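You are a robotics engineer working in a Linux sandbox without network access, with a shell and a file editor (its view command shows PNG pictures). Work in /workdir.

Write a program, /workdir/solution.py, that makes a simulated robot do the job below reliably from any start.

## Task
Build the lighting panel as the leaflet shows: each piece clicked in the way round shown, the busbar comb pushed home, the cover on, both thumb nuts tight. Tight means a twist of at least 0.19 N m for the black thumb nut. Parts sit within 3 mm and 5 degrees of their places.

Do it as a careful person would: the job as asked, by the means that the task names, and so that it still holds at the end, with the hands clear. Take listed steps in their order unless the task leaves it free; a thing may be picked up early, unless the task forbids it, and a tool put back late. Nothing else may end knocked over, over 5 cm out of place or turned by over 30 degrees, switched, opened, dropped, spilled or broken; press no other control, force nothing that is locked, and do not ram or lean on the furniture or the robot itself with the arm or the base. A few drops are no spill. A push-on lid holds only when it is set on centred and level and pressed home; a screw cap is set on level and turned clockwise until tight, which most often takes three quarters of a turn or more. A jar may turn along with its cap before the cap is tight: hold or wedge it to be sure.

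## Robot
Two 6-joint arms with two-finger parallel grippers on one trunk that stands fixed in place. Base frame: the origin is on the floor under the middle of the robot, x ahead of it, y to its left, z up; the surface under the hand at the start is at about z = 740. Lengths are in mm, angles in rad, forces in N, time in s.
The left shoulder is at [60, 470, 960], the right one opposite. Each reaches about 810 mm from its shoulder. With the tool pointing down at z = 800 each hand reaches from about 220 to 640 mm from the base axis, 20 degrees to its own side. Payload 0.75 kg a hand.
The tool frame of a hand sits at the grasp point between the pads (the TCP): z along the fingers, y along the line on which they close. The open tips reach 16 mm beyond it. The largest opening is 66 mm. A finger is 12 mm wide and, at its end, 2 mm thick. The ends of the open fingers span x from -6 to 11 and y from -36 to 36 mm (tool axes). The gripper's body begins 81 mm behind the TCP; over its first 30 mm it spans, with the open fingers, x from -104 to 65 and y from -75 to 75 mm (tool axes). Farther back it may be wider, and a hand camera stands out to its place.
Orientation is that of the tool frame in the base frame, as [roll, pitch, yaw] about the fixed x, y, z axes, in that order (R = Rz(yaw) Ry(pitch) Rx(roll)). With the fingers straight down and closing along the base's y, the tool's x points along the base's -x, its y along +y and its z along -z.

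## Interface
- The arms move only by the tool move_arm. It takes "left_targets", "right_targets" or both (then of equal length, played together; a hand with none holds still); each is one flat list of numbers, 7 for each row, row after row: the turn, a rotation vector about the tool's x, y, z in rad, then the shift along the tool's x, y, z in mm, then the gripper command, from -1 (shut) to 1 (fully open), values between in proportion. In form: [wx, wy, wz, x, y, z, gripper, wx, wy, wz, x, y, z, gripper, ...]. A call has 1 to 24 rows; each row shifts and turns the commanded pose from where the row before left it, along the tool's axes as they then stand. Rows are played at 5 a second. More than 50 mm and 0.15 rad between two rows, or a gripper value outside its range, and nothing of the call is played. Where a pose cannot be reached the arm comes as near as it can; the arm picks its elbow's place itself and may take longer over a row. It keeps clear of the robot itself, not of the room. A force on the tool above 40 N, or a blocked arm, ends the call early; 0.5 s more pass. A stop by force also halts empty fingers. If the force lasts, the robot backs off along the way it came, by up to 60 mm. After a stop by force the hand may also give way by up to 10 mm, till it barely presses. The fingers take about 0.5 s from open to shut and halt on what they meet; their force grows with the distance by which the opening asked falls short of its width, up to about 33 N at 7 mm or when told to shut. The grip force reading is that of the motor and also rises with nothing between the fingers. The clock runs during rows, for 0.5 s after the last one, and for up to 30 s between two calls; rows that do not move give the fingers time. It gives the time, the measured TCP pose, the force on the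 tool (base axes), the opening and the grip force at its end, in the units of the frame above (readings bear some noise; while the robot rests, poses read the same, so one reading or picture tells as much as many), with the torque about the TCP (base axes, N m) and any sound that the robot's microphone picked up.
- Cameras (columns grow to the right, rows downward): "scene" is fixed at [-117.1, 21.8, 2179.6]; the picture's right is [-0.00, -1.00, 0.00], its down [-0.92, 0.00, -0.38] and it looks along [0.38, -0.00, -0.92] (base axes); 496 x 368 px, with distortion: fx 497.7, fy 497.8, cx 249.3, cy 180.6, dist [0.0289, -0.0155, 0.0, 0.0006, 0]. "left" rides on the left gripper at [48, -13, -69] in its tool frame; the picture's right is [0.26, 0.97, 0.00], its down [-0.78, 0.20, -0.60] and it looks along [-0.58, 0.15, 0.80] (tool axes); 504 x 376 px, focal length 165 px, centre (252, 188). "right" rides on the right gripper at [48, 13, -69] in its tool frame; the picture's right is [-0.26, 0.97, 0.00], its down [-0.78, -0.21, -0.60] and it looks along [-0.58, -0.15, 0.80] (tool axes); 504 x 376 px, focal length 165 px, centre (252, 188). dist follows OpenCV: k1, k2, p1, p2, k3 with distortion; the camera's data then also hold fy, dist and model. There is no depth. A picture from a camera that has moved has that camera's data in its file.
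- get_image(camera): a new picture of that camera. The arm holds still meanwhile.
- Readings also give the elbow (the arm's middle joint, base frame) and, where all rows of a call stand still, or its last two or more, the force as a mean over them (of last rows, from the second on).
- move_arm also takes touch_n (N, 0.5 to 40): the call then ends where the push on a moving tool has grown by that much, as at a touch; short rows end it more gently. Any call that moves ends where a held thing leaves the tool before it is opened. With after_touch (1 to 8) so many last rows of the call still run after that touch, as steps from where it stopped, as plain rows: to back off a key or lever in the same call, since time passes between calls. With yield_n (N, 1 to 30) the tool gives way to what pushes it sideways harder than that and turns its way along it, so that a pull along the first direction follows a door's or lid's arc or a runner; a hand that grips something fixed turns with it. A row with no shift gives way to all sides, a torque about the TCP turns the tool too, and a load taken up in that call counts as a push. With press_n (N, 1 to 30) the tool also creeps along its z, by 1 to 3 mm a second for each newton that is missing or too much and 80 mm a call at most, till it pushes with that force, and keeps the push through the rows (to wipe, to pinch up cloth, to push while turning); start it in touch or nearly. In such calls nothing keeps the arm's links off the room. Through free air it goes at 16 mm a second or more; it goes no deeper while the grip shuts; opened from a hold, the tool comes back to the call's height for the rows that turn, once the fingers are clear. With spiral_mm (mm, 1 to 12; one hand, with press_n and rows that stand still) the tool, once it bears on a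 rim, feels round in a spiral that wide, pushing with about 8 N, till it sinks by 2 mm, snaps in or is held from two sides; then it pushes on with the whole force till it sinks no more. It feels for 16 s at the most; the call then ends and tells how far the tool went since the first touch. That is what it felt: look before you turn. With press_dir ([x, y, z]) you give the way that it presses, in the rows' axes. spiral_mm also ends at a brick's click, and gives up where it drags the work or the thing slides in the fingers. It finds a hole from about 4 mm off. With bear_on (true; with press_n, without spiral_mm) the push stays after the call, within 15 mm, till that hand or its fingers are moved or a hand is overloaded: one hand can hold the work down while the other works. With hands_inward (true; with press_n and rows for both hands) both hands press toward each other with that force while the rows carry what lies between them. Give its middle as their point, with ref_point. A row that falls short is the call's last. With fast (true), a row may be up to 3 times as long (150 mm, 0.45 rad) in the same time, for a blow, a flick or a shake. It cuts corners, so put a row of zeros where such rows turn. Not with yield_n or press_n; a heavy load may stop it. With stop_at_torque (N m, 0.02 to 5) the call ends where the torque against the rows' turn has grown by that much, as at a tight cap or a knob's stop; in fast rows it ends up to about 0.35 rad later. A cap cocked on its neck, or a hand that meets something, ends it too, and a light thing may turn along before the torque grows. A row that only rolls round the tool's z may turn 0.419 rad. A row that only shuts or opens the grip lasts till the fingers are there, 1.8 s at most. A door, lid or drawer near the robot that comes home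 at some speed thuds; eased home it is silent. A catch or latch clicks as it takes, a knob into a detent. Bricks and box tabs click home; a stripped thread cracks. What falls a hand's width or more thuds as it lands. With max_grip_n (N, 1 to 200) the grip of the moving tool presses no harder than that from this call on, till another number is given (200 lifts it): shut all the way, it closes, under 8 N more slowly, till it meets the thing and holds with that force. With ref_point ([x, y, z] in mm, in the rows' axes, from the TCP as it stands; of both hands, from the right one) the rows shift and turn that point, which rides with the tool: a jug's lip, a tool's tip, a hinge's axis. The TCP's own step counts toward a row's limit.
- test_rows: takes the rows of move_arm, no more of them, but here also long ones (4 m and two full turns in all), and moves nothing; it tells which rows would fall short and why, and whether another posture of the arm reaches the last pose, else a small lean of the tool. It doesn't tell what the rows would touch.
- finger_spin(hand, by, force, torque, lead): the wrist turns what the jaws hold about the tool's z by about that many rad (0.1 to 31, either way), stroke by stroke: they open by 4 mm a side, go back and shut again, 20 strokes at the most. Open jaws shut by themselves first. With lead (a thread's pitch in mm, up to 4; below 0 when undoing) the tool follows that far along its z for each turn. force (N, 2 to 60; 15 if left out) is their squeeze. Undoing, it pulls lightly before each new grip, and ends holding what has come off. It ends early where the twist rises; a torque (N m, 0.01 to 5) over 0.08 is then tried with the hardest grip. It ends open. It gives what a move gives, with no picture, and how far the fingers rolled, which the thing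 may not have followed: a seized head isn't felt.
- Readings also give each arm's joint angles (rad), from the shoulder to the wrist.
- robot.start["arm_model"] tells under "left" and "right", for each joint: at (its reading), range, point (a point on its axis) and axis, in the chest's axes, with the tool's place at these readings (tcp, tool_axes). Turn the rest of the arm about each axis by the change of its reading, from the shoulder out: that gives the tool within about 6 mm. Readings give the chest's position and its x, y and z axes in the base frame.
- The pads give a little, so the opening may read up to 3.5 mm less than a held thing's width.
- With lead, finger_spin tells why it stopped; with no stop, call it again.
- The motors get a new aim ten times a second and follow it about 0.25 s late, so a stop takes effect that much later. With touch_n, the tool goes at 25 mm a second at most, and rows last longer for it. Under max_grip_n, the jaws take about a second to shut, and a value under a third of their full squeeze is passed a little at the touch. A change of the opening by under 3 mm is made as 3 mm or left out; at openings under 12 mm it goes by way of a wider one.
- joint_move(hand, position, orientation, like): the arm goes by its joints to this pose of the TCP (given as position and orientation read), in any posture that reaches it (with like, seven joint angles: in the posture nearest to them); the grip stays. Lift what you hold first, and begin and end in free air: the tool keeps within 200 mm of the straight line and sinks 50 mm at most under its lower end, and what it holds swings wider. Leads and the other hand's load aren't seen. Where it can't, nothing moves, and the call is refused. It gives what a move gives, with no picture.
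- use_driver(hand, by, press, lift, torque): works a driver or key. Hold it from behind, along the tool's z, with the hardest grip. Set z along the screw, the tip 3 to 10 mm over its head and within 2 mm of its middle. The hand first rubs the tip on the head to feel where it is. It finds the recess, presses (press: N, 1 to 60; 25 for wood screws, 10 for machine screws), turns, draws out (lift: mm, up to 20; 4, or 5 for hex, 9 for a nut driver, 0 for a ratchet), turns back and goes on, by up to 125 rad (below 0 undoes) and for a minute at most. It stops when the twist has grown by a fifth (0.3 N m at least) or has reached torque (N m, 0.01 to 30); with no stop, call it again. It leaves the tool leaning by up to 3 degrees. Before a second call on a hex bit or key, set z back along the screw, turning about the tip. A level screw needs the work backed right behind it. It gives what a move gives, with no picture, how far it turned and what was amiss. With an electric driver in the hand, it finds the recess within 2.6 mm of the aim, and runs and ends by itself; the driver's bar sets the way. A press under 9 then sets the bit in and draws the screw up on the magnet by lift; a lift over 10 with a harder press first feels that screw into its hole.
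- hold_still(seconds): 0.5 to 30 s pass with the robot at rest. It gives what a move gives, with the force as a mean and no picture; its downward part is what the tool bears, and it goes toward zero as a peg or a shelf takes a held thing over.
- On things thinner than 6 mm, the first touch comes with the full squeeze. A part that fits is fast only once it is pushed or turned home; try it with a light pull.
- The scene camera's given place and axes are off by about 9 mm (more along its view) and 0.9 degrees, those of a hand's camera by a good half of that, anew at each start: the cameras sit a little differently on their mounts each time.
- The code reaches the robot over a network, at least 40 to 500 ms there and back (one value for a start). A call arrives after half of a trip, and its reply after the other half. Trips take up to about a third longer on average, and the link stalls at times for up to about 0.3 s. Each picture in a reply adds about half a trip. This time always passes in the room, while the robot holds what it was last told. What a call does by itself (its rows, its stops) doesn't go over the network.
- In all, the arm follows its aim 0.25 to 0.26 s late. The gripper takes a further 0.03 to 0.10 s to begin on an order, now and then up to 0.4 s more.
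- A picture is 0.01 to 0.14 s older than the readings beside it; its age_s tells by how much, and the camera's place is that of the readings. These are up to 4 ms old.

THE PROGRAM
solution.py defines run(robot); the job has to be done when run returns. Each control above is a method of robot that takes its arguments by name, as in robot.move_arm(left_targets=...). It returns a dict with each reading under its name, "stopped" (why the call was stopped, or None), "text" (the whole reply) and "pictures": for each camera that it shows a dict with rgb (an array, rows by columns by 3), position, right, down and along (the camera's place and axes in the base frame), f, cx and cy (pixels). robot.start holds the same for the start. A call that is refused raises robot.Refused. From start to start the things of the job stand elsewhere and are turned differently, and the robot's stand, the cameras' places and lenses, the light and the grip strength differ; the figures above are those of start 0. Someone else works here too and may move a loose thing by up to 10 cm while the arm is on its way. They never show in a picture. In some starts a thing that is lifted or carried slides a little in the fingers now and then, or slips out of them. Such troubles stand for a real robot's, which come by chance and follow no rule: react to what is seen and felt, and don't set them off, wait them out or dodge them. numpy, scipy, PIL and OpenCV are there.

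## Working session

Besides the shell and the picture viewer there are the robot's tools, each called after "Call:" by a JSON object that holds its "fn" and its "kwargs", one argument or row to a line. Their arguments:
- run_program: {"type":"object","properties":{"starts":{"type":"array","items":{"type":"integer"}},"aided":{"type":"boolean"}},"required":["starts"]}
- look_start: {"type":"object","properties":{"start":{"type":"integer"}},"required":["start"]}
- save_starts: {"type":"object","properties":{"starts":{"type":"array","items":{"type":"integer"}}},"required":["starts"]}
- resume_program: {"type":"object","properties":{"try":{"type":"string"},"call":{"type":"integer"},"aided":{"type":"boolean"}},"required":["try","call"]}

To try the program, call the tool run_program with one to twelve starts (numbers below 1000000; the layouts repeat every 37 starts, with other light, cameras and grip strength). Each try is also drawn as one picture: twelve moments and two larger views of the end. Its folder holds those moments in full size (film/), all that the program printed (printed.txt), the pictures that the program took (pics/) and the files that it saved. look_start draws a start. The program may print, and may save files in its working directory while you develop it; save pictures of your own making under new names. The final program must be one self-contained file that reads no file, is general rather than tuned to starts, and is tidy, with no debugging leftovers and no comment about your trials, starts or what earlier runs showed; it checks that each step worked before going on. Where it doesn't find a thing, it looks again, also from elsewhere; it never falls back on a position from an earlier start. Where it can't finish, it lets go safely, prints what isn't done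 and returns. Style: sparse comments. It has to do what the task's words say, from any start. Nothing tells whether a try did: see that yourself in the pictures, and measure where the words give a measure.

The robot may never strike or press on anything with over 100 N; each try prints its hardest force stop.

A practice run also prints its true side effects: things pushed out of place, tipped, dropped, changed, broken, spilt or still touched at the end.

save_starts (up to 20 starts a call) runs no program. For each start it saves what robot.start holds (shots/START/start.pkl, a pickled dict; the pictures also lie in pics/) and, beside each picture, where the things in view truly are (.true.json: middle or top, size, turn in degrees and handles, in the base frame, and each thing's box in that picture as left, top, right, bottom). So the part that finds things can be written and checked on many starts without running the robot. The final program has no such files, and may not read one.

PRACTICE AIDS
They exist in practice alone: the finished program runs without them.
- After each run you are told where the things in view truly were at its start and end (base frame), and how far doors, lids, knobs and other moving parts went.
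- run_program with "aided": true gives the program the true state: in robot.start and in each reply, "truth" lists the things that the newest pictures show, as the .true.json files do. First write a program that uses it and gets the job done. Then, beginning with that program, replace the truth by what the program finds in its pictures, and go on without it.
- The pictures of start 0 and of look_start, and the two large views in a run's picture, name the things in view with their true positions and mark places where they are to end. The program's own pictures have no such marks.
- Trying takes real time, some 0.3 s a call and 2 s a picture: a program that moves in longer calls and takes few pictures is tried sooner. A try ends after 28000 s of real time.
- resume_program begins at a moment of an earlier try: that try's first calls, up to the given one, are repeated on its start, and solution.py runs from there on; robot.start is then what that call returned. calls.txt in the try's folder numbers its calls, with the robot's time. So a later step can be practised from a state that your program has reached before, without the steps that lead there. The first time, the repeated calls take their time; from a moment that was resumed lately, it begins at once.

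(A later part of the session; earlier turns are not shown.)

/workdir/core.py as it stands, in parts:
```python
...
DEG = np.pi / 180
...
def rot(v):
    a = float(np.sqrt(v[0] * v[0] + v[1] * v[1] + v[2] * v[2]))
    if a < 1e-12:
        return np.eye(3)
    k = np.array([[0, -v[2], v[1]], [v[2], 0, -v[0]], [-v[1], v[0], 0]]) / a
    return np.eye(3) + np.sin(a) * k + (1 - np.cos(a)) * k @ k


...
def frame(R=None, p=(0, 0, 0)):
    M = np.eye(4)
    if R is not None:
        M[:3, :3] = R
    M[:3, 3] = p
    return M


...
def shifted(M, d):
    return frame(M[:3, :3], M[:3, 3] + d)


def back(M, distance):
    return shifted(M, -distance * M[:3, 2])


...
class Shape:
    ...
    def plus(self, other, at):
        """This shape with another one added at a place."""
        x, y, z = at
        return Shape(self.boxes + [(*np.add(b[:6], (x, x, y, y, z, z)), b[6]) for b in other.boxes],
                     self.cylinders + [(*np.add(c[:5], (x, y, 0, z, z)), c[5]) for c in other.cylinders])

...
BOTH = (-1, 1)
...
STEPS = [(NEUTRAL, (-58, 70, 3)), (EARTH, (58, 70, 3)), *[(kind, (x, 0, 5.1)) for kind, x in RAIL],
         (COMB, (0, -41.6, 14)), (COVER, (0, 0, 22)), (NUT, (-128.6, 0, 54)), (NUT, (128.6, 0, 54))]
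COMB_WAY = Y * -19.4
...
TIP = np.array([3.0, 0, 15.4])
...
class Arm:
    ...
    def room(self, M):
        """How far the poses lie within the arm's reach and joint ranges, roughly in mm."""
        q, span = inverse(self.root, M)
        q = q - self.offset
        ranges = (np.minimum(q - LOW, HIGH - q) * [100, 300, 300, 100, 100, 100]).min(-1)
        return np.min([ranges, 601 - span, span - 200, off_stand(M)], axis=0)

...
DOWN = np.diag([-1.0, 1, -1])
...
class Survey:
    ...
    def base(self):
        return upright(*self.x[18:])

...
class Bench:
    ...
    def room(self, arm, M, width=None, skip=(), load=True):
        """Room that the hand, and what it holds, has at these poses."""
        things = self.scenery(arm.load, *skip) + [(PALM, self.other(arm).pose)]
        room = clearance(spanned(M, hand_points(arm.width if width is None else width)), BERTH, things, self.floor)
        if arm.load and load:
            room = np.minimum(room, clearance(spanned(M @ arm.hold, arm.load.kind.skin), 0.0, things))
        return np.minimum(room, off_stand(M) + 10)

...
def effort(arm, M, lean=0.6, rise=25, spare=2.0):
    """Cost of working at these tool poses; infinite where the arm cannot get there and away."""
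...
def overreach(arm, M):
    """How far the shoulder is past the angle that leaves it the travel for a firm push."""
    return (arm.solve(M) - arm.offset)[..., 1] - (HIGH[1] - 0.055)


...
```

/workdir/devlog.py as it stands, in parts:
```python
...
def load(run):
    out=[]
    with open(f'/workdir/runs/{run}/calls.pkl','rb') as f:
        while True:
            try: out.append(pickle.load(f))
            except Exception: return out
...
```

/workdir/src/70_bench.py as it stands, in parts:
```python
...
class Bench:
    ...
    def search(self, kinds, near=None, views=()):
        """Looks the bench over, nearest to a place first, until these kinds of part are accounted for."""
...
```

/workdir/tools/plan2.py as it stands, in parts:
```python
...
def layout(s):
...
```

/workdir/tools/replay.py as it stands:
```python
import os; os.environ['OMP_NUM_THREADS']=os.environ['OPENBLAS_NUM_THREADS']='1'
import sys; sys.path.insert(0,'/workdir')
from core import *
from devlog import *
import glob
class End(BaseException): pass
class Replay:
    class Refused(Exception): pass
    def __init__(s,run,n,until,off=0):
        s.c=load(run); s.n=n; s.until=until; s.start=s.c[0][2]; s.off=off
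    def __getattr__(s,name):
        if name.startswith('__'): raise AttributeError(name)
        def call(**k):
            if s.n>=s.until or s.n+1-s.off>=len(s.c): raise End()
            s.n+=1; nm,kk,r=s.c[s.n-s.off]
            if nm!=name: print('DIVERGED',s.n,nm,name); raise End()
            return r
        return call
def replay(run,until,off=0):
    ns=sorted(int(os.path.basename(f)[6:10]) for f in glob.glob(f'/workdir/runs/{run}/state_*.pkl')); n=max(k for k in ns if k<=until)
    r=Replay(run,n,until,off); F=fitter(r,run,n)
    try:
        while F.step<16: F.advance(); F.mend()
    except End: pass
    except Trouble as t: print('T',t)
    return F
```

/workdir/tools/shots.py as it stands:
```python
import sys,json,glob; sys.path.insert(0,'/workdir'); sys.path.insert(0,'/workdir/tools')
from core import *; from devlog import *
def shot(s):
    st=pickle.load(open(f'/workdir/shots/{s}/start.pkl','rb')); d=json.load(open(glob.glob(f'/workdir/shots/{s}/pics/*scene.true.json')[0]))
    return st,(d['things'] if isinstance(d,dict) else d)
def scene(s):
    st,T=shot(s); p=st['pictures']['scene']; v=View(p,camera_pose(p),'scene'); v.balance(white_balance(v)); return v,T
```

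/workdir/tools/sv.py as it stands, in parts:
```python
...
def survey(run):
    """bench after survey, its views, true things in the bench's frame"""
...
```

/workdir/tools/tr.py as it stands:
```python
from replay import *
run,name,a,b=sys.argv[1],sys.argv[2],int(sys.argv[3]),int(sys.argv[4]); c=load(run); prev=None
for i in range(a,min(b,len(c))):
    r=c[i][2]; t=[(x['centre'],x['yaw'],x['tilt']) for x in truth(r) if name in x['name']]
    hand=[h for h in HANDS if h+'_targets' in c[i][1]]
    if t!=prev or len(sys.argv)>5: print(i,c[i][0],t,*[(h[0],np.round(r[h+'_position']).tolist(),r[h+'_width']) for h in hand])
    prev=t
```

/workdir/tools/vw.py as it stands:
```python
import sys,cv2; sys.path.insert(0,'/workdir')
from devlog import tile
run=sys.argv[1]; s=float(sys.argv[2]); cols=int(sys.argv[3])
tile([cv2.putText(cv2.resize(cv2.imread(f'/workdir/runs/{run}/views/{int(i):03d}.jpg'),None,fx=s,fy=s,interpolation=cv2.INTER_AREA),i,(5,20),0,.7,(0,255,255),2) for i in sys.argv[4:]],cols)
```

Call:
{"fn": "run_program", "kwargs": {
  "starts": [35,25,28,30,31,33,34,36],
  "aided": true
}}

```text
start 35: the program ran to its end; ended at 2660 s after 1351 calls; force stops 0; side effects: none; picture: runs/053_start35/film.png
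truly, at the start (base frame, mm): busbar comb middle [287.0, 109.0, 748.0], turned -102.0 degrees; white panel cover middle [428.0, 470.0, 766.0], turned -97.0 degrees; blue neutral bar middle [584.0, 283.0, 748.0], turned -179.0 degrees; green earth bar middle [601.0, 435.0, 748.0], turned 98.0 degrees; red main switch middle [656.0, -321.0, 758.0], turned -141.0 degrees; black earth leakage trip middle [484.0, -278.0, 758.0], turned -72.0 degrees; green breaker middle [325.0, -196.0, 778.0], turned -85.0 degrees; green breaker middle [498.0, -95.0, 778.0], turned -115.0 degrees; yellow breaker middle [348.0, -271.0, 778.0], turned -101.0 degrees; blue breaker middle [388.0, -88.0, 778.0], turned -93.0 degrees; blue breaker middle [398.0, -152.0, 778.0], turned -96.0 degrees; grey time switch middle [650.0, -120.0, 758.0], turned 95.0 degrees; white blanking piece middle [590.0, 146.0, 749.0], turned 58.0 degrees; black end stop middle [245.0, -175.0, 745.0], turned 166.0 degrees; black thumb nut middle [616.0, -20.0, 748.0], turned -65.0 degrees; black thumb nut middle [450.0, -369.0, 748.0], turned 54.0 degrees
truly, at the end (base frame, mm): white panel cover middle [425.0, 125.0, 790.0], turned -90.0 degrees; red main switch middle [425.0, 215.0, 784.0], turned -90.0 degrees; black earth leakage trip middle [425.0, 179.0, 784.0], turned -90.0 degrees; green breaker middle [425.0, 152.0, 784.0], turned -90.0 degrees; green breaker middle [425.0, 134.0, 784.0], turned -90.0 degrees; yellow breaker middle [425.0, 116.0, 784.0], turned -90.0 degrees; blue breaker middle [425.0, 98.0, 784.0], turned -90.0 degrees; blue breaker middle [425.0, 80.0, 784.0], turned -90.0 degrees; grey time switch middle [425.0, 53.0, 782.0], turned -90.0 degrees; white blanking piece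 middle [425.0, 26.0, 779.0], turned -90.0 degrees; black thumb nut middle [425.0, -4.0, 802.0], turned 162.0 degrees; black thumb nut middle [425.0, 254.0, 802.0], turned -7.0 degrees
Setback: the busbar comb is not as it was.
step 16 call 1351 cpu 263 wall 1664 MB 680

start 25: the program ran to its end; ended at 2682 s after 1404 calls; force stops 0; side effects: none; picture: runs/053_start25/film.png
truly, at the start (base frame, mm): busbar comb middle [254.0, 267.0, 748.0], turned 77.0 degrees; white panel cover middle [396.0, 519.0, 766.0], turned -98.0 degrees; blue neutral bar middle [590.0, 632.0, 748.0], turned -170.0 degrees; green earth bar middle [677.0, 533.0, 748.0], turned 177.0 degrees; red main switch middle [704.0, -150.0, 758.0], turned -11.0 degrees; black earth leakage trip middle [251.0, 89.0, 758.0], turned -114.0 degrees; green breaker middle [300.0, -202.0, 778.0], turned -68.0 degrees; green breaker middle [435.0, -103.0, 778.0], turned -74.0 degrees; yellow breaker middle [355.0, -261.0, 778.0], turned -100.0 degrees; blue breaker middle [316.0, -78.0, 778.0], turned -111.0 degrees; blue breaker middle [545.0, -198.0, 778.0], turned -108.0 degrees; grey time switch middle [567.0, -94.0, 758.0], turned -155.0 degrees; white blanking piece middle [513.0, -408.0, 749.0], turned -107.0 degrees; black end stop middle [343.0, -384.0, 745.0], turned -120.0 degrees; black thumb nut middle [601.0, -295.0, 748.0], turned -86.0 degrees; black thumb nut middle [452.0, -236.0, 748.0], turned -134.0 degrees
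truly, at the end (base frame, mm): white panel cover middle [424.0, 126.0, 790.0], turned -90.0 degrees; red main switch middle [425.0, 215.0, 784.0], turned -90.0 degrees; black earth leakage trip middle [425.0, 179.0, 784.0], turned -90.0 degrees; green breaker middle [425.0, 134.0, 784.0], turned -91.0 degrees; green breaker middle [425.0, 152.0, 784.0], turned -90.0 degrees; yellow breaker middle [425.0, 116.0, 784.0], turned -90.0 degrees; blue breaker middle [425.0, 98.0, 784.0], turned -90.0 degrees; blue breaker middle [425.0, 80.0, 784.0], turned -90.0 degrees; grey time switch middle [425.0, 53.0, 782.0], turned -90.0 degrees; white blanking piece middle [425.0, 26.0, 779.0], turned -90.0 degrees; black thumb nut middle [425.0, -4.0, 802.0], turned -47.0 degrees; black thumb nut middle [425.0, 254.0, 802.0], turned -26.0 degrees
Setback: the black earth leakage trip is not held as was thought.
Setback: the black earth leakage trip is not held as was thought.
Setback: the green breaker slipped.
Setback: the fingers missed the black end stop.
Setback: the black end stop is not held as was thought.
Setback: the black end stop is not as it was.
step 16 call 1404 cpu 173 wall 1544 MB 673

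start 28: the program ran to its end; ended at 2620 s after 1398 calls; force stops 0; side effects: none; picture: runs/053_start28/film.png
truly, at the start (base frame, mm): busbar comb middle [276.0, 131.0, 748.0], turned 67.0 degrees; white panel cover middle [423.0, 598.0, 766.0], turned -80.0 degrees; blue neutral bar middle [624.0, 466.0, 748.0], turned 138.0 degrees; green earth bar middle [565.0, 314.0, 748.0], turned -87.0 degrees; red main switch middle [525.0, -250.0, 758.0], turned -1.0 degrees; black earth leakage trip middle [403.0, -356.0, 758.0], turned -29.0 degrees; green breaker middle [421.0, -94.0, 778.0], turned -119.0 degrees; green breaker middle [356.0, -20.0, 778.0], turned -79.0 degrees; yellow breaker middle [290.0, -208.0, 778.0], turned -103.0 degrees; blue breaker middle [285.0, -81.0, 778.0], turned -75.0 degrees; blue breaker middle [470.0, -40.0, 778.0], turned -92.0 degrees; grey time switch middle [574.0, 68.0, 758.0], turned 178.0 degrees; white blanking piece middle [392.0, -234.0, 749.0], turned -66.0 degrees; black end stop middle [584.0, 170.0, 745.0], turned -133.0 degrees; black thumb nut middle [554.0, -36.0, 748.0], turned 131.0 degrees; black thumb nut middle [608.0, -35.0, 748.0], turned -82.0 degrees
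truly, at the end (base frame, mm): white panel cover middle [424.0, 176.0, 790.0], turned -90.0 degrees; red main switch middle [425.0, 265.0, 784.0], turned -90.0 degrees; black earth leakage trip middle [425.0, 229.0, 784.0], turned -90.0 degrees; green breaker middle [425.0, 184.0, 784.0], turned -90.0 degrees; green breaker middle [425.0, 202.0, 784.0], turned -90.0 degrees; yellow breaker middle [425.0, 166.0, 784.0], turned -90.0 degrees; blue breaker middle [425.0, 148.0, 784.0], turned -90.0 degrees; blue breaker middle [425.0, 130.0, 784.0], turned -90.0 degrees; grey time switch middle [425.0, 103.0, 782.0], turned -90.0 degrees; white blanking piece middle [425.0, 76.0, 779.0], turned -90.0 degrees; black thumb nut middle [425.0, 304.0, 802.0], turned 146.0 degrees; black thumb nut middle [425.0, 46.0, 802.0], turned 15.0 degrees
Setback: the green breaker is not held as was thought.
Setback: the green breaker slipped.
Setback: the blue breaker slipped.
Setback: the busbar comb slipped.
step 16 call 1398 cpu 408 wall 1788 MB 722

start 30: the program ran to its end; ended at 2448 s after 1196 calls; force stops 0; side effects: none; picture: runs/053_start30/film.png
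truly, at the start (base frame, mm): busbar comb middle [273.0, 68.0, 748.0], turned 79.0 degrees; white panel cover middle [388.0, 395.0, 766.0], turned 0.0 degrees; blue neutral bar middle [596.0, 216.0, 748.0], turned -56.0 degrees; green earth bar middle [611.0, 521.0, 748.0], turned -160.0 degrees; red main switch middle [575.0, -45.0, 758.0], turned 100.0 degrees; black earth leakage trip middle [278.0, -76.0, 758.0], turned 46.0 degrees; green breaker middle [309.0, -262.0, 778.0], turned -98.0 degrees; green breaker middle [425.0, -160.0, 778.0], turned -74.0 degrees; yellow breaker middle [319.0, -345.0, 778.0], turned -123.0 degrees; blue breaker middle [328.0, -211.0, 778.0], turned -82.0 degrees; blue breaker middle [317.0, -158.0, 778.0], turned -92.0 degrees; grey time switch middle [438.0, -323.0, 758.0], turned 170.0 degrees; white blanking piece middle [552.0, -208.0, 749.0], turned 145.0 degrees; black end stop middle [435.0, -448.0, 745.0], turned 151.0 degrees; black thumb nut middle [744.0, -279.0, 748.0], turned -129.0 degrees; black thumb nut middle [375.0, -101.0, 748.0], turned 83.0 degrees
truly, at the end (base frame, mm): white panel cover middle [425.0, 76.0, 790.0], turned -90.0 degrees; red main switch middle [425.0, 165.0, 784.0], turned -90.0 degrees; black earth leakage trip middle [425.0, 129.0, 784.0], turned -90.0 degrees; green breaker middle [425.0, 84.0, 784.0], turned -90.0 degrees; green breaker middle [425.0, 102.0, 784.0], turned -90.0 degrees; yellow breaker middle [425.0, 66.0, 784.0], turned -90.0 degrees; blue breaker middle [425.0, 48.0, 784.0], turned -90.0 degrees; blue breaker middle [425.0, 30.0, 784.0], turned -90.0 degrees; grey time switch middle [425.0, 3.0, 782.0], turned -90.0 degrees; white blanking piece middle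 [425.0, -24.0, 779.0], turned -90.0 degrees; black thumb nut middle [425.0, -54.0, 802.0], turned -70.0 degrees; black thumb nut middle [425.0, 204.0, 802.0], turned 47.0 degrees
Setback: the busbar comb is not as it was.
step 16 call 1196 cpu 172 wall 1421 MB 694

start 31: the program ran to its end; ended at 2278 s after 1281 calls; force stops 0; side effects: none; picture: runs/053_start31/film.png
truly, at the start (base frame, mm): busbar comb middle [272.0, 141.0, 748.0], turned 30.0 degrees; white panel cover middle [373.0, 529.0, 766.0], turned -100.0 degrees; blue neutral bar middle [593.0, 183.0, 748.0], turned 128.0 degrees; green earth bar middle [614.0, 501.0, 748.0], turned -101.0 degrees; red main switch middle [567.0, -126.0, 758.0], turned -95.0 degrees; black earth leakage trip middle [307.0, -308.0, 758.0], turned -153.0 degrees; green breaker middle [325.0, -158.0, 778.0], turned -92.0 degrees; green breaker middle [425.0, -65.0, 778.0], turned -59.0 degrees; yellow breaker middle [312.0, -220.0, 778.0], turned -102.0 degrees; blue breaker middle [313.0, -95.0, 778.0], turned -124.0 degrees; blue breaker middle [454.0, -149.0, 778.0], turned -112.0 degrees; grey time switch middle [596.0, 31.0, 758.0], turned 22.0 degrees; white blanking piece middle [424.0, -369.0, 749.0], turned -162.0 degrees; black end stop middle [419.0, -250.0, 745.0], turned -35.0 degrees; black thumb nut middle [595.0, -217.0, 748.0], turned 99.0 degrees; black thumb nut middle [623.0, -275.0, 748.0], turned -21.0 degrees
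truly, at the end (base frame, mm): white panel cover middle [424.0, 175.0, 790.0], turned -90.0 degrees; red main switch middle [425.0, 265.0, 784.0], turned -90.0 degrees; black earth leakage trip middle [425.0, 229.0, 784.0], turned -90.0 degrees; green breaker middle [425.0, 184.0, 784.0], turned -90.0 degrees; green breaker middle [425.0, 202.0, 784.0], turned -90.0 degrees; yellow breaker middle [425.0, 166.0, 784.0], turned -90.0 degrees; blue breaker middle [425.0, 148.0, 784.0], turned -90.0 degrees; blue breaker middle [425.0, 130.0, 784.0], turned -90.0 degrees; grey time switch middle [425.0, 103.0, 782.0], turned -90.0 degrees; white blanking piece middle [425.0, 76.0, 779.0], turned -90.0 degrees; black thumb nut middle [425.0, 304.0, 802.0], turned -147.0 degrees; black thumb nut middle [425.0, 46.0, 802.0], turned 139.0 degrees
Setback: the grey time switch is not as it was.
Setback: the black thumb nut is not as it was.
step 16 call 1281 cpu 198 wall 1416 MB 699

start 33: the program ran to its end; ended at 2559 s after 1416 calls; force stops 0; side effects: none; picture: runs/053_start33/film.png
truly, at the start (base frame, mm): busbar comb middle [272.0, 77.0, 748.0], turned -140.0 degrees; white panel cover middle [397.0, 484.0, 766.0], turned -86.0 degrees; blue neutral bar middle [576.0, 177.0, 748.0], turned -104.0 degrees; green earth bar middle [573.0, 375.0, 748.0], turned 88.0 degrees; red main switch middle [665.0, -267.0, 758.0], turned 119.0 degrees; black earth leakage trip middle [308.0, -78.0, 758.0], turned -73.0 degrees; green breaker middle [308.0, -190.0, 778.0], turned -83.0 degrees; green breaker middle [419.0, -71.0, 778.0], turned -98.0 degrees; yellow breaker middle [325.0, -244.0, 778.0], turned -73.0 degrees; blue breaker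 middle [320.0, -150.0, 778.0], turned -87.0 degrees; blue breaker middle [443.0, -184.0, 778.0], turned -71.0 degrees; grey time switch middle [509.0, -389.0, 758.0], turned -120.0 degrees; white blanking piece middle [582.0, 12.0, 749.0], turned -104.0 degrees; black end stop middle [422.0, -283.0, 745.0], turned 60.0 degrees; black thumb nut middle [588.0, -65.0, 748.0], turned -20.0 degrees; black thumb nut middle [260.0, -371.0, 748.0], turned -133.0 degrees
truly, at the end (base frame, mm): white panel cover middle [425.0, 125.0, 790.0], turned -90.0 degrees; red main switch middle [425.0, 215.0, 784.0], turned -90.0 degrees; black earth leakage trip middle [425.0, 179.0, 784.0], turned -90.0 degrees; green breaker middle [425.0, 134.0, 784.0], turned -91.0 degrees; green breaker middle [425.0, 152.0, 783.0], turned -90.0 degrees; yellow breaker middle [425.0, 116.0, 784.0], turned -90.0 degrees; blue breaker middle [425.0, 98.0, 784.0], turned -90.0 degrees; blue breaker middle [425.0, 80.0, 784.0], turned -90.0 degrees; grey time switch middle [425.0, 53.0, 782.0], turned -90.0 degrees; white blanking piece middle [425.0, 26.0, 779.0], turned -90.0 degrees; black thumb nut middle [425.0, -4.0, 802.0], turned 4.0 degrees; black thumb nut middle [425.0, 254.0, 802.0], turned 54.0 degrees
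step 16 call 1416 cpu 295 wall 1677 MB 709

start 34: the program ran to its end; ended at 2154 s after 1325 calls; force stops 0; side effects: none; picture: runs/053_start34/film.png
truly, at the start (base frame, mm): busbar comb middle [594.0, 106.0, 748.0], turned 92.0 degrees; white panel cover middle [347.0, 465.0, 766.0], turned -95.0 degrees; blue neutral bar middle [542.0, 189.0, 748.0], turned -94.0 degrees; green earth bar middle [603.0, 465.0, 748.0], turned -40.0 degrees; red main switch middle [698.0, -338.0, 758.0], turned -54.0 degrees; black earth leakage trip middle [288.0, -27.0, 758.0], turned -18.0 degrees; green breaker middle [343.0, -111.0, 778.0], turned -89.0 degrees; green breaker middle [526.0, -66.0, 778.0], turned -74.0 degrees; yellow breaker middle [375.0, -258.0, 778.0], turned -113.0 degrees; blue breaker middle [324.0, -174.0, 778.0], turned -91.0 degrees; blue breaker middle [425.0, -173.0, 778.0], turned -77.0 degrees; grey time switch middle [438.0, -373.0, 758.0], turned -119.0 degrees; white blanking piece middle [285.0, 201.0, 774.0], turned 138.0 degrees; black end stop middle [545.0, -125.0, 745.0], turned -81.0 degrees; black thumb nut middle [605.0, -17.0, 748.0], turned 44.0 degrees; black thumb nut middle [591.0, -262.0, 748.0], turned -136.0 degrees
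truly, at the end (base frame, mm): white panel cover middle [425.0, 125.0, 790.0], turned -90.0 degrees; red main switch middle [425.0, 215.0, 784.0], turned -90.0 degrees; black earth leakage trip middle [425.0, 179.0, 784.0], turned -90.0 degrees; green breaker middle [425.0, 152.0, 783.0], turned -90.0 degrees; green breaker middle [425.0, 134.0, 783.0], turned -89.0 degrees; yellow breaker middle [425.0, 116.0, 784.0], turned -90.0 degrees; blue breaker middle [425.0, 80.0, 784.0], turned -90.0 degrees; blue breaker middle [425.0, 98.0, 784.0], turned -90.0 degrees; grey time switch middle [425.0, 53.0, 782.0], turned -90.0 degrees; white blanking piece middle [425.0, 26.0, 779.0], turned -90.0 degrees; black thumb nut middle [425.0, 254.0, 802.0], turned -81.0 degrees; black thumb nut middle [425.0, -4.0, 802.0], turned -109.0 degrees
step 16 call 1325 cpu 136 wall 1284 MB 653

start 36: the program ran to its end; ended at 1862 s after 835 calls; force stops 0; side effects: none; picture: runs/053_start36/film.png
truly, at the start (base frame, mm): busbar comb middle [239.0, 13.0, 748.0], turned -53.0 degrees; white panel cover middle [353.0, 393.0, 766.0], turned -96.0 degrees; blue neutral bar middle [251.0, 186.0, 748.0], turned -26.0 degrees; green earth bar middle [662.0, 210.0, 748.0], turned -119.0 degrees; red main switch middle [470.0, -458.0, 758.0], turned 133.0 degrees; black earth leakage trip middle [259.0, -208.0, 758.0], turned 98.0 degrees; green breaker middle [295.0, -346.0, 778.0], turned -90.0 degrees; green breaker middle [397.0, -238.0, 778.0], turned -84.0 degrees; yellow breaker middle [267.0, -411.0, 778.0], turned -112.0 degrees; blue breaker middle [278.0, -305.0, 778.0], turned -81.0 degrees; blue breaker middle [418.0, -363.0, 778.0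], turned -85.0 degrees; grey time switch middle [545.0, -270.0, 758.0], turned -164.0 degrees; white blanking piece middle [557.0, -125.0, 749.0], turned 130.0 degrees; black end stop middle [362.0, -520.0, 745.0], turned -160.0 degrees; black thumb nut middle [604.0, -504.0, 748.0], turned -175.0 degrees; black thumb nut middle [373.0, -287.0, 748.0], turned 113.0 degrees
truly, at the end (base frame, mm): busbar comb middle [315.0, -26.0, 762.0], turned -90.0 degrees; white panel cover middle [353.0, 393.0, 766.0], turned -96.0 degrees; blue neutral bar middle [445.0, 33.0, 756.0], turned 90.0 degrees; green earth bar middle [445.0, -83.0, 756.0], turned -90.0 degrees; red main switch middle [375.0, 65.0, 784.0], turned -90.0 degrees; black earth leakage trip middle [375.0, 29.0, 784.0], turned -90.0 degrees; green breaker middle [375.0, -16.0, 784.0], turned -90.0 degrees; green breaker middle [375.0, 2.0, 784.0], turned -90.0 degrees; yellow breaker middle [375.0, -34.0, 784.0], turned -90.0 degrees; blue breaker middle [375.0, -70.0, 784.0], turned -90.0 degrees; blue breaker middle [375.0, -52.0, 784.0], turned -90.0 degrees; grey time switch middle [375.0, -97.0, 782.0], turned -90.0 degrees; white blanking piece middle [375.0, -124.0, 779.0], turned -90.0 degrees; black end stop middle [375.0, -138.0, 763.0], turned 89.0 degrees; black thumb nut middle [604.0, -504.0, 748.0], turned -175.0 degrees; black thumb nut middle [373.0, -287.0, 748.0], turned 113.0 degrees
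Setback: the fingers missed the green earth bar.
Setback: the green earth bar is not held as was thought.
Setback: the fingers missed the green earth bar.
Setback: the green earth bar is not held as was thought.
Setback: no room to set the green earth bar down.
Setback: the fingers missed the green earth bar.
Setback: the green earth bar is not as it was.
Setback: the red main switch is not held as was thought.
Setback: found no way to press.
Setback: found no way to press.
Setback: found no way to press.
Setback: found no way to press.
Setback: found no way to press.
Setback: found no way to press.
Setback: found no way to press.
FAILED t call last):
. File "solution.py", line 13, in run
.   F.advance(); F.mend(); save(F.bench,'_%d'%F.step); nv=dump_views(nv)
.   ~~~~~~~~~^^
. File "/workdir/core.py", line 2543, in advance
.   raise Trouble('the %s could not be fitted' % kind.name)
core.Trouble: the busbar comb could not be fitted

step 12 call 835 cpu 199 wall 1148 MB 503
```

```bash
cd /workdir; export OMP_NUM_THREADS=1 OPENBLAS_NUM_THREADS=1; cd tools; python verify.py 053_start{35,25,28,30,31,33,34} | cut -c1-150; cat > press1.py <<'E'
from plan2 import *
import core
L=pickle.load(open('/workdir/lay2.pkl','rb')); seen={}
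for s in range(37): seen.setdefault(tuple(np.round(L[s][0]).astype(int)),s)
b=layout(0); b.loose=[]
for k,at in STEPS[:12]: b.panel=b.panel.plus(k.shape,at)
for a in b.arms.values(): a.read=a.home.copy()
home=np.array(STEPS[12][1])
for xy,s in sorted(seen.items()):
    out=[]
    for dx in (-12,0,12):
        b.survey.x[18:]=xy[0]+dx,xy[1],-np.pi/2; b.leaflet=L[s][1]; base=b.survey.base; way=base[:3,:3]@Y; ok=[]
        for a in (10,18,25,35,45,55):
            M=base@np.array([frame(R,home+(0,COMB_WAY[1]-17,6)-R@TIP) for R in [rot(X*a*DEG)@rot(Z*t*np.pi/2)@DOWN for t in BOTH]])
            for arm in b.arms.values():
                c=effort(arm,M,0.8)
                for k in np.flatnonzero(np.isfinite(c)&(overreach(arm,M)<=0)):
                    r=b.room(arm,np.array([shifted(M[k],-4*way),back(shifted(M[k],-4*way),25)]),46).min()
                    if r>-1: ok.append('%d%s%d'%(a,arm.hand[0],k))
        out.append(' '.join(ok) if len(ok)<9 else '%d ways'%len(ok))
    print(xy[0],xy[1],s,' | '.join(out))
E
python press1.py; sed -n '/== step 1 /,/== step 2 /p' ../runs/053_start36/log.txt | cut -c1-130 | head -60
```

```text
053_start35 1351 calls 2660s {'snap': 12} stops [] ['white panel cover [0.  0.  2.2] yaw 0 tilt 0']
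053_start25 1404 calls 2682s {'snap': 13, 'pop': 1} stops [] ['white panel cover [-1.  -1.   2.2] yaw 0 tilt 0']
053_start28 1398 calls 2620s {'snap': 12} stops [] ['white panel cover [-1.  -1.   2.2] yaw 0 tilt 0']
053_start30 1196 calls 2448s {'snap': 12} stops [] ['white panel cover [-1.   0.   2.2] yaw 0 tilt 0']
053_start31 1281 calls 2278s {'snap': 12} stops [] ['white panel cover [ 0.  -1.   2.2] yaw 0 tilt 0']
053_start33 1416 calls 2559s {'snap': 13, 'pop': 1} stops [] ['white panel cover [0.  0.  2.2] yaw 0 tilt 0']
053_start34 1325 calls 2154s {'snap': 11, 'snap, pop, pop': 1, 'snap, snap': 1} stops [] ['white panel cover [0.  0.  2.2] yaw 0 tilt 0']
375 -25 14 10l1 10r1 18l1 18r1 | 10l1 10r1 18l1 18r1 25l1 25r1 | 10l1 10r1 18l1 18r1 25l1 25r1
375 75 32 10l1 10r1 18l1 18r1 | 10l1 10r1 18l1 18r1 25l1 25r1 | 10l1 10r1 18l1 18r1 25l1 25r1
425 -175 22 10r0 10r1 18r0 18r1 25r1 35r1 45r1 | 10r0 10r1 18r0 18r1 25r1 35r1 45r1 | 10r0 10r1 18r0 18r1 25r1 35r1 45r1
425 -75 16 12 ways | 12 ways | 11 ways
425 25 7 14 ways | 14 ways | 14 ways
425 75 4 12 ways | 12 ways | 11 ways
425 125 1 10l0 10l1 18l0 18l1 25l1 35l1 45l1 | 10l0 10l1 18l0 18l1 25l1 35l1 45l1 | 10l0 10l1 18l0 18l1 25l1 35l1 45l1
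425 175 12 10l0 10l1 18l0 18l1 25l1 35l1 45l1 | 10l0 10l1 18l0 18l1 25l1 35l1 45l1 | 10l0 10l1 18l0 18l1 25l1 35l1 45l1
425 225 11 10l0 10l1 18l0 18l1 25l1 35l1 45l1 | 10l0 10l1 18l0 18l1 25l1 35l1 45l1 | 10l0 10l1 18l0 18l1 25l1 35l1 45l1
475 75 0 12 ways | 12 ways | 10 ways
475 175 29 9 ways | 10 ways | 10 ways
 == step 1 green earth bar call 116 view 7 cpu 42
  drag inf call 116
   look 0.53 [5286.6    0.7    0.7    1. ] [-0.1  0.3  0.3  0.1  0.2  0.2] inf
   drag True [-69.3  40.    0. ] [-0.5 -1.6  3.9  0.   0.2 -0.2] [-9.3  1.6  2.3]
   dragged [-68.9  35.3   5.3  -0.3   0.3  -0.5] [ 6.9 -1.9 -2.7]
  drag 3.56 call 128
   look 0.46 [1516.1    0.5    0.4    1. ] [-0.4 -0.5 -0.3  0.1  0.1 -0.2] inf
   drag False [-21.7  12.5   0. ] [ 0.2  0.2  1.5 -0.1 -0.   0.1] [ 1.5 -1.3 11.4]
   dragged [-24.   13.2   1.9   0.1   0.8  -0.1] [ 6.4 -4.7  3.9]
  takeL passR fitR 241 cost 6.29 call 139 tilt 15.0 room 29.33
   look 0.36 [1487.7    0.6    0.4    1. ] [-0.6 -0.5  0.5  0.   0.  -0.6] inf
   near 15 [ 2.7  0.3  3.5 -0.4 -0.6  0.6] [0. 0. 0. 0. 0. 0.]
   in width 21.8 26.0
   wide 4.09 5.01
   held 0.19 0.2 0.19 [-1.1  1.1 -3.9  3.6 -0.4 -0.3] 21.8 inf
  passR fitR 209 cost 5.24 call 150 tilt 45.99 room 54.79
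   wide 1.85 2.2
   held 0.16 0.16 0.16 [-0.1  0.2  0.1  0.1  0.1  0.1] 21.8 inf
   near 18 [ 5.5 -0.4  3.5  1.  -0.8 -1.1] [ 3.9  7.2 -3.7  0.8 -0.7 -0.3]
   in width 30.2 16.0
  trouble at call 161
Setback: the fingers missed the green earth bar.
   wide 3.73 4.08
   held 0.16 0.17 0.16 [ 0.5 -0.3  0.3 -0.6 -0.7 -0.8] 21.8 inf
   down 1 [ 1.2  0.8  1.4  0.1 -0.4  0. ] [1.6 0.6 3.6]
  takeL passR fitR 325 cost 6.4 call 169 tilt 0.0 room 44.81
   look 0.43 [974.4   0.6   0.3   1. ] [ 8.8 -2.1 -0.6 -0.   0.  -0.1] inf
   near 15 [-1.7  0.6 -2.5 -0.  -0.   0.1] [0. 0. 0. 0. 0. 0.]
   in width 25.2 26.0
   wide 0.19 5.09
   held 0.06 0.08 0.23 [  4.5   5.  -15.1  23.   -2.3 -10.1] 25.2 inf
  trouble at call 178
Setback: the green earth bar is not held as was thought.
  setL takeL passR fitR 384 cost 9.72 call 178 tilt 23.22 room 62.25
   wide 2.93 3.62
   held 0.18 0.19 0.18 [ 0.2 -0.2 -0.3 -0.4 -0.1 -0.6] 25.2 inf
   down 1 [ 1.   0.6  1.5 -0.1 -0.3 -0.1] [ 0.7 -0.3  1.4]
  takeL passR fitR 325 cost 6.39 call 186 tilt 0.0 room 47.26
   look 0.4 [1109.5    0.6    0.4    1. ] [-5.1  2.2 -0.2 -0.  -0.   9.3] inf
   near 15 [ 3.2 -1.4  3.4  0.   0.  -0.1] [0. 0. 0. 0. 0. 0.]
   in width 22.0 26.0
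   wide 1.49 1.7
   held 0.13 0.14 0.13 [-0.9 -0.1  0.1 -1.   0.6 -0.7] 22.0 inf
  passR fitR 52 cost 5.59 call 196 tilt 44.78 room 65.79
   wide 1.55 2.24
   held 0.18 0.2 0.18 [ 1.8  0.  -0.3  1.  -1.  -1.4] 21.8 inf
   near 21 [-0.5  0.3  0.3  0.3 -0.3  0.6] [-0.8  0.4  0.9  0.  -0.   0. ]
   in width 22.0 16.0
  trouble at call 209
Setback: the fingers missed the green earth bar.
   wide 1.0 1.28
   held 0.11 0.13 0.11 [-1.6 -1.   0.  -0.9 -0.1  1.4] 21.8 inf
   down 1 [ 2.1  1.   1.8 -0.2 -1.   0.1] [ 2.  -0.9  6.3]
  takeL passR fitR 329 cost 6.35 call 217 tilt 15.0 room 49.57
   look 0.42 [847.5   0.5   0.3   1. ] [ -0.3 -11.1  -0.2   0.   -0.1   1. ] inf
   near 15 [-1.  -0.5 -1.9  0.   0.1 -0.3] [0. 0. 0. 0. 0. 0.]
   in width 25.0 26.0
   wide 0.46 1.38
   held 0.12 0.14 0.12 [ 1.9 -0.4 -0.2  0.   2.6 -0.9] 25.0 inf
  passR fitR 51 cost 5.41 call 227 tilt 44.95 room 35.73
```

```bash
cd /workdir/tools; export OMP_NUM_THREADS=1 OPENBLAS_NUM_THREADS=1; python tr.py 053_start36 "earth bar" 116 260 | cut -c1-110 | head -40; python vw.py 053_start36 0.42 3 8 9 10 11 13 14 16 17 19
```

```text
116 move_arm [([662.0, 210.0, 748.0], -119.0, 90)] ('r', [429.0, 20.0, 824.0], 0.0)
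124 move_arm [([603.0, 241.0, 748.0], -113.0, 90)] ('l', [623.0, 234.0, 763.0], 0.0)
135 move_arm [([579.0, 254.0, 748.0], -113.0, 90)] ('l', [586.0, 249.0, 775.0], 0.0)
137 move_arm [([578.0, 255.0, 748.0], -113.0, 90)] ('l', [577.0, 250.0, 827.0], 0.0)
145 move_arm [([577.0, 253.0, 749.0], -113.0, 117)] ('l', [601.0, 280.0, 764.0], 39.8)
146 move_arm [([577.0, 253.0, 749.0], -113.0, 118)] ('l', [601.0, 280.0, 764.0], 40.0)
147 move_arm [([577.0, 252.0, 749.0], -114.0, 118)] ('l', [601.0, 279.0, 764.0], 39.8)
148 move_arm [([583.0, 249.0, 750.0], -114.0, 121)] ('l', [601.0, 279.0, 765.0], 21.8)
149 move_arm [([585.0, 249.0, 776.0], -114.0, 121)] ('l', [602.0, 278.0, 792.0], 21.8)
151 move_arm [([382.0, 6.0, 950.0], -170.0, 163)] ('l', [411.0, 20.0, 970.0], 21.8)
153 move_arm [([381.0, 6.0, 951.0], -170.0, 163)] ('r', [364.0, -100.0, 1040.0], 30.0)
154 move_arm [([380.0, 6.0, 951.0], -170.0, 163)] ('r', [367.0, -29.0, 972.0], 30.0)
156 move_arm [([380.0, 6.0, 952.0], -170.0, 163)] ('r', [368.0, -24.0, 967.0], 30.0)
157 move_arm [([386.0, 12.0, 949.0], -170.0, 162)] ('r', [374.0, -17.0, 962.0], 30.0)
158 move_arm [([385.0, 12.0, 948.0], -170.0, 162)] ('r', [374.0, -14.0, 961.0], 30.0)
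159 move_arm [([385.0, 13.0, 947.0], -170.0, 161)] ('r', [373.0, -14.0, 960.0], 30.2)
160 move_arm [([384.0, 13.0, 947.0], -170.0, 161)] ('r', [373.0, -14.0, 960.0], 30.2)
161 move_arm [([379.0, 8.0, 949.0], -170.0, 162)] ('r', [366.0, -46.0, 991.0], 30.0)
162 move_arm [([379.0, 7.0, 950.0], -170.0, 162)] ('r', [51.0, -229.0, 1113.0], 30.0)
163 move_arm [([580.0, 293.0, 775.0], -91.0, 122)] ('l', [584.0, 329.0, 789.0], 21.8)
164 get_image [([581.0, 293.0, 775.0], -91.0, 122)]
165 move_arm [([581.0, 295.0, 755.0], -90.0, 121)] ('l', [584.0, 331.0, 769.0], 21.8)
166 move_arm [([582.0, 295.0, 753.0], -90.0, 122)] ('l', [585.0, 330.0, 767.0], 21.8)
167 move_arm [([582.0, 295.0, 753.0], -90.0, 121)] ('l', [585.0, 331.0, 767.0], 21.8)
168 move_arm [([586.0, 295.0, 748.0], -91.0, 90)] ('l', [585.0, 331.0, 767.0], 35.8)
173 move_arm [([587.0, 295.0, 749.0], -89.0, 117)] ('l', [595.0, 272.0, 763.0], 40.0)
174 move_arm [([588.0, 294.0, 749.0], -89.0, 118)] ('l', [597.0, 271.0, 763.0], 40.2)
175 move_arm [([598.0, 295.0, 748.0], -88.0, 90)] ('l', [593.0, 273.0, 757.0], 39.8)
176 move_arm [([593.0, 297.0, 748.0], -93.0, 90)] ('l', [593.0, 274.0, 758.0], 25.2)
177 move_arm [([592.0, 298.0, 773.0], -93.0, 90)] ('l', [591.0, 275.0, 783.0], 25.2)
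178 get_image [([592.0, 298.0, 774.0], -93.0, 90)]
179 move_arm [([597.0, 287.0, 782.0], 109.0, 77)] ('l', [589.0, 302.0, 796.0], 25.2)
180 move_arm [([586.0, 294.0, 787.0], 68.0, 88)] ('l', [591.0, 306.0, 804.0], 25.2)
182 move_arm [([584.0, 294.0, 767.0], 68.0, 88)] ('l', [589.0, 306.0, 784.0], 25.2)
183 move_arm [([586.0, 293.0, 766.0], 69.0, 87)] ('l', [591.0, 306.0, 783.0], 25.2)
184 move_arm [([585.0, 293.0, 766.0], 69.0, 87)] ('l', [590.0, 306.0, 783.0], 25.2)
185 move_arm [([586.0, 295.0, 748.0], 69.0, 90)] ('l', [591.0, 306.0, 783.0], 39.2)
191 move_arm [([591.0, 293.0, 751.0], 70.0, 125)] ('l', [590.0, 314.0, 764.0], 40.0)
192 move_arm [([591.0, 293.0, 750.0], 70.0, 122)] ('l', [591.0, 314.0, 764.0], 40.0)
193 move_arm [([590.0, 294.0, 750.0], 70.0, 118)] ('l', [590.0, 314.0, 764.0], 40.0)
```

View /workdir/v/a.png

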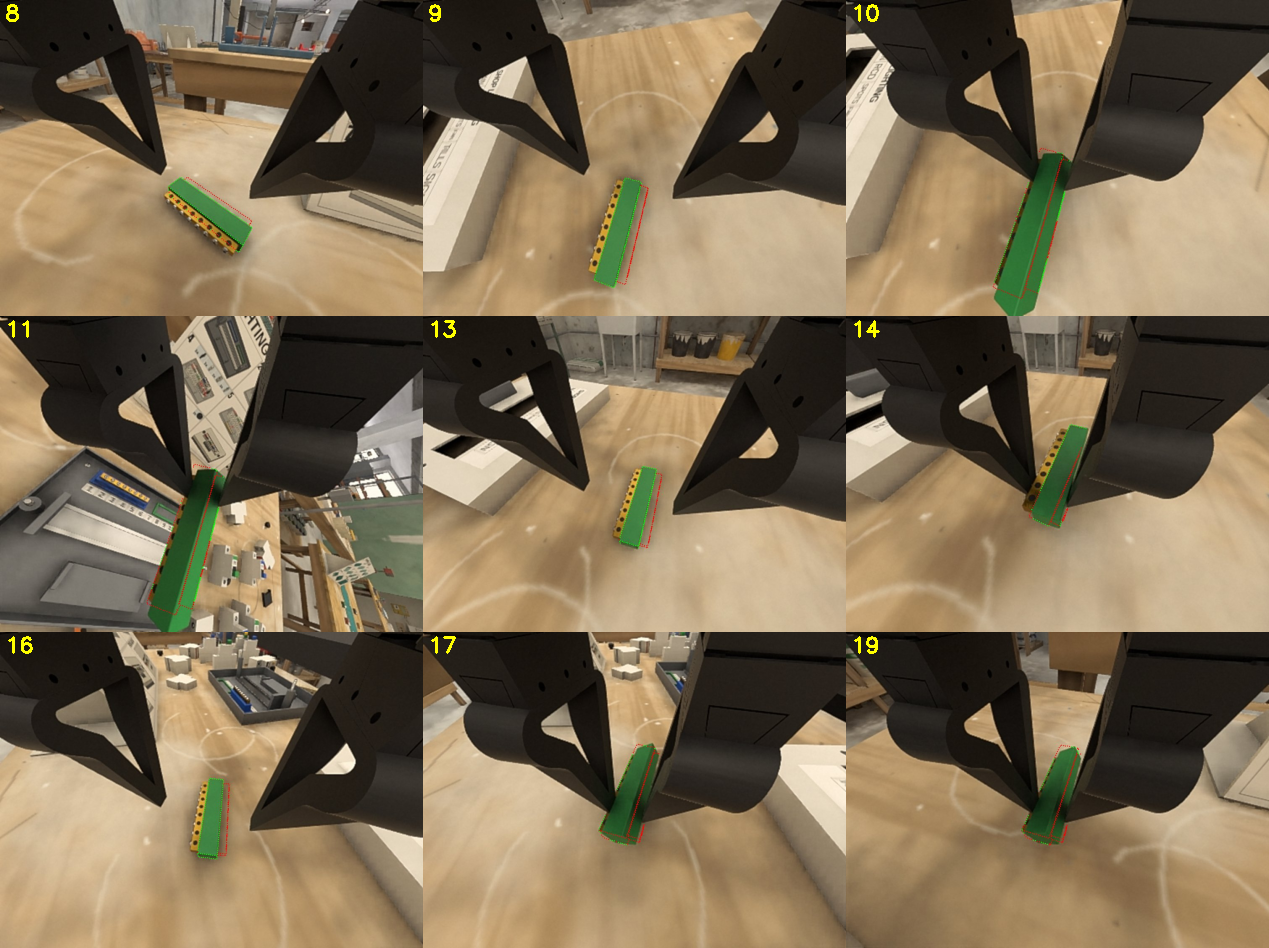

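```bash
cd /workdir/tools; export OMP_NUM_THREADS=1 OPENBLAS_NUM_THREADS=1; cat > pops.py <<'E'
from replay import *
import re
for run in sys.argv[1:]:
    c=load(run); steps=[(int(m[2]),int(m[1])) for m in re.finditer(r'== step (\d+) .* call (\d+)',open(f'/workdir/runs/{run}/log.txt').read())]
    out=[]
    for i,(nm,k,r) in enumerate(c):
        if (m:=re.search(r'heard: (.*)',r['text'])): out.append('%d(s%d):%s'%(i,max([s for n,s in steps if n<i],default=-1),m[1]))
    print(run,*[o for j,o in enumerate(out) if any('pop' in p for p in out[max(0,j-1):j+2])])
E
python pops.py 053_start25 053_start33 053_start34
```

```text
053_start25 339(s4):snap 365(s5):pop 373(s5):snap
053_start33 352(s4):snap 378(s5):pop 395(s5):snap
053_start34 416(s5):snap 447(s6):snap, pop, pop 448(s6):snap, snap
```

```bash
cd /workdir/tools; export OMP_NUM_THREADS=1 OPENBLAS_NUM_THREADS=1; for a in "25 5 6" "33 5 6" "34 6 7"; do set -- $a; sed -n "/== step $2 /,/== step $3 /p" ../runs/053_start$1/log.txt | sed -n '/fit[LR] [0-9]/,$p' | grep -v "wide\|look\|near\|in width" | cut -c1-125 | tail -19; done; python tr.py 053_start34 "green br" 443 452 | cut -c1-140
```

```text
   bear 1.5 [0.  0.  1.2] [ 1.2  0.3  3.4  0.5 -0.2 -0. ] [-1.3 -1.9  4. ]
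   hover [ 0.  -1.   7.8] [ 1.1 -0.9  9.   0.5 -0.5 -0.4]
   nudged [ 1.6 -0.2  7.5  1.4 -1.1 -0.5]
   bear 1.5 [-0.6 -1.1  2.5] [ 0.9 -0.3  4.1  0.8 -0.2 -0.2] [-1.9  0.   4. ]
   bear 1.5 [-0.6 -1.1 -0.9] [ 1.1  0.5  1.3  0.6 -0.2 -0.1] [-1.1 -1.3  6.7]
   bear 2 [0.  0.5 1.3] [ 1.   0.5  1.4  0.3 -0.1 -0.2] [-2.9 -3.4  6.5]
   bear 8 [0.  0.5 1.4] [ 0.7  0.5  1.4  0.1  0.  -0.1] [-2.3 -3.2 12.7]
   bear 15 [0.  0.5 1.4] [ 0.5  0.7  0.3  0.1  0.1 -0. ] [-1.5 -1.8 18.9]
   press left 0.56 [ 0.4  0.3  0.1 -0.2  0.1  0. ] [-0.8  0.7  3.7  0.3  0.4 -0.1]
   pushed 8 [-0.4 -0.6  0. ] [ 0.6  0.7 15.1]
   pushed 15 [-0.6 -0.6  0.1] [ 0.6  0.3 20.1]
   pushed 20 [-0.7 -0.4  0.2] [-0.   0.3 25.2]
   pushed 24 [-0.7 -0.4  0.1] [ 0.3  1.4 29.6]
   pushed 28 [-0.7 -0.4  0.2] [ 0.1 -0.1 32.3]
   pushed 32 [-0.8 -0.4  0.2] [-4.3 -5.9 32.9]
   press left 0.56 [ 0.1  0.1 -0.2 -0.1  0.1  0.1] [-0.3  0.   3.9  0.5  0.4 -0.1]
   pushed 8 [0.3 2.8 0.9] [ 2.1  5.  12.8]
   pushed 15 [0.1 0.2 0.6] [ 0.  -0.3 20.3]
 == step 6 yellow breaker call 402 view 45 cpu 87
   hover [-0.5 -0.5  8.8] [ 1.8 -2.1  8.8 -0.1 -0.4 -1.3]
   held 0.58 0.58 0.58 [0.1 0.3 0.  0.2 0.1 0.2] 44.2 2089.02
   panel 0.31 [ 0.1  0.2 -0.4 -0.5  0.1 -0.1] miss [-1.6 -2.2  8.8 -0.3  0.2 -1. ]
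   hover [-0.5  0.   7.8] [-0.7  0.7  8.3  0.2 -0.1 -0.2]
   nudged [-0.4  0.7  3.4  0.7 -0.3 -0.1]
   bear 1.5 [-2.   1.2 -1.6] [-1.1  0.3  0.9  0.3 -0.2 -0.3] [-2.4 -0.2  6.7]
   bear 8 [-1.   0.3  0.9] [-1.5  0.3  0.7  0.1  0.1 -0.2] [-3.1 -3.9  9.5]
   bear 15 [-1.   0.3  0.7] [-1.7  0.7 -0.4  0.3  0.2 -0.5] [-3.1 -3.2 18.3]
   press left 0.54 [ 0.1  0.9 -0.2 -0.1 -0.  -0. ] [-0.2  0.1  3.9  0.   0.2 -0.3]
   pushed 8 [-0.6 -0.4 -0.5] [ 0.1  0.8 12.8]
   pushed 15 [-0.5 -0.4 -0.5] [ 2.5  2.9 18. ]
   pushed 20 [-0.6 -0.3 -0.6] [ 2.1  3.5 22.8]
   pushed 24 [-0.6 -0.3 -0.7] [ 0.8 -0.7 28.6]
   pushed 28 [-0.6 -0.2 -0.7] [ 4.5  3.7 31. ]
   pushed 32 [-0.7 -0.1 -0.8] [ 1.6  3.6 36.2]
   press left 0.54 [ 0.   0.7 -0.  -0.1 -0.  -0. ] [-0.3  0.3  4.8  0.4  0.3 -0. ]
   pushed 8 [-0.4  2.3 -0.2] [ 1.8  2.7 11.7]
   pushed 15 [-0.4  1.2 -0.6] [ 1.6  2.  15.9]
 == step 6 yellow breaker call 423 view 47 cpu 119
  takeR fitR 31 cost 2.69 call 419 tilt 40.0 room 35.86
   held 0.46 0.47 0.46 [ 0.4  1.3 -0.5  2.5 -0.6 -0.8] 44.0 2436.75
  fitR 272 cost 1.77 call 432 tilt 37.59 room 21.9
   held 0.59 0.59 0.59 [-0.  -1.5  0.4 -2.7  0.2  1.2] 44.0 4094.76
   panel 0.5 [ 0.4  0.3  0.1 -0.1 -0.  -0.1] miss [16.8 -4.8 17.9 -0.6 -2.9  1.7]
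   hover [ 2.5  0.  10. ] [ 3.3  0.1  9.6 -0.   0.  -0. ]
   held 0.55 0.55 0.55 [ 0.3 -0.   0.1 -0.1 -0.5 -0.3] 44.0 5609.08
   panel 0.48 [ 0.6  0.7  0.3 -0.1  0.  -0.1] miss [ 3.8  0.6  9.5  0.6 -0.  -0.2]
   hover [0.  0.  7.8] [ 0.3 -1.2  5.8  0.4 -0.6  0.6]
   nudged [ 0.4  1.6  3.6  0.5 -0.6  0.5]
   bear 1.5 [ 0.   0.  -1.4] [ 0.1 -0.2 -0.1  0.   0.1  0.2] [3.8 1.4 7.4]
   bear 1.5 [ 0.   0.  -5.1] [ 0.1 -0.2  0.   0.2  0.1  0.3] [ 0.6 -2.8  8.8]
   bear 8 [ 0.  -0.2  0. ] [-0.  -0.2 -0.2  0.1  0.2  0.1] [ 4.9  2.5 11. ]
   bear 15 [-0.  -0.2 -0.2] [ 0.2 -0.4 -0.2  0.3  0.1  0.2] [-0.2 -1.  14.3]
   bear 20 [ 0.  -0.4 -0.2] [-0.4  0.3 -1.2  0.3  0.1 -0.1] [ 9.4  8.4 17.2]
   bear 24 [-0.4  0.3 -1.2] [-0.6  0.4 -1.3  0.3  0.2 -0.1] [11.9 10.7 21.3]
 == step 7 blue breaker call 451 view 49 cpu 79
443 move_arm [([425.0, 152.0, 784.0], -90.0, 0), ([425.0, 134.0, 784.0], -89.0, 0)] ('r', [422.0, 107.0, 810.0], 44.0)
447 move_arm [([425.0, 152.0, 783.0], -90.0, 0), ([425.0, 134.0, 783.0], -89.0, 0)] ('r', [422.0, 108.0, 809.0], 44.4)
```

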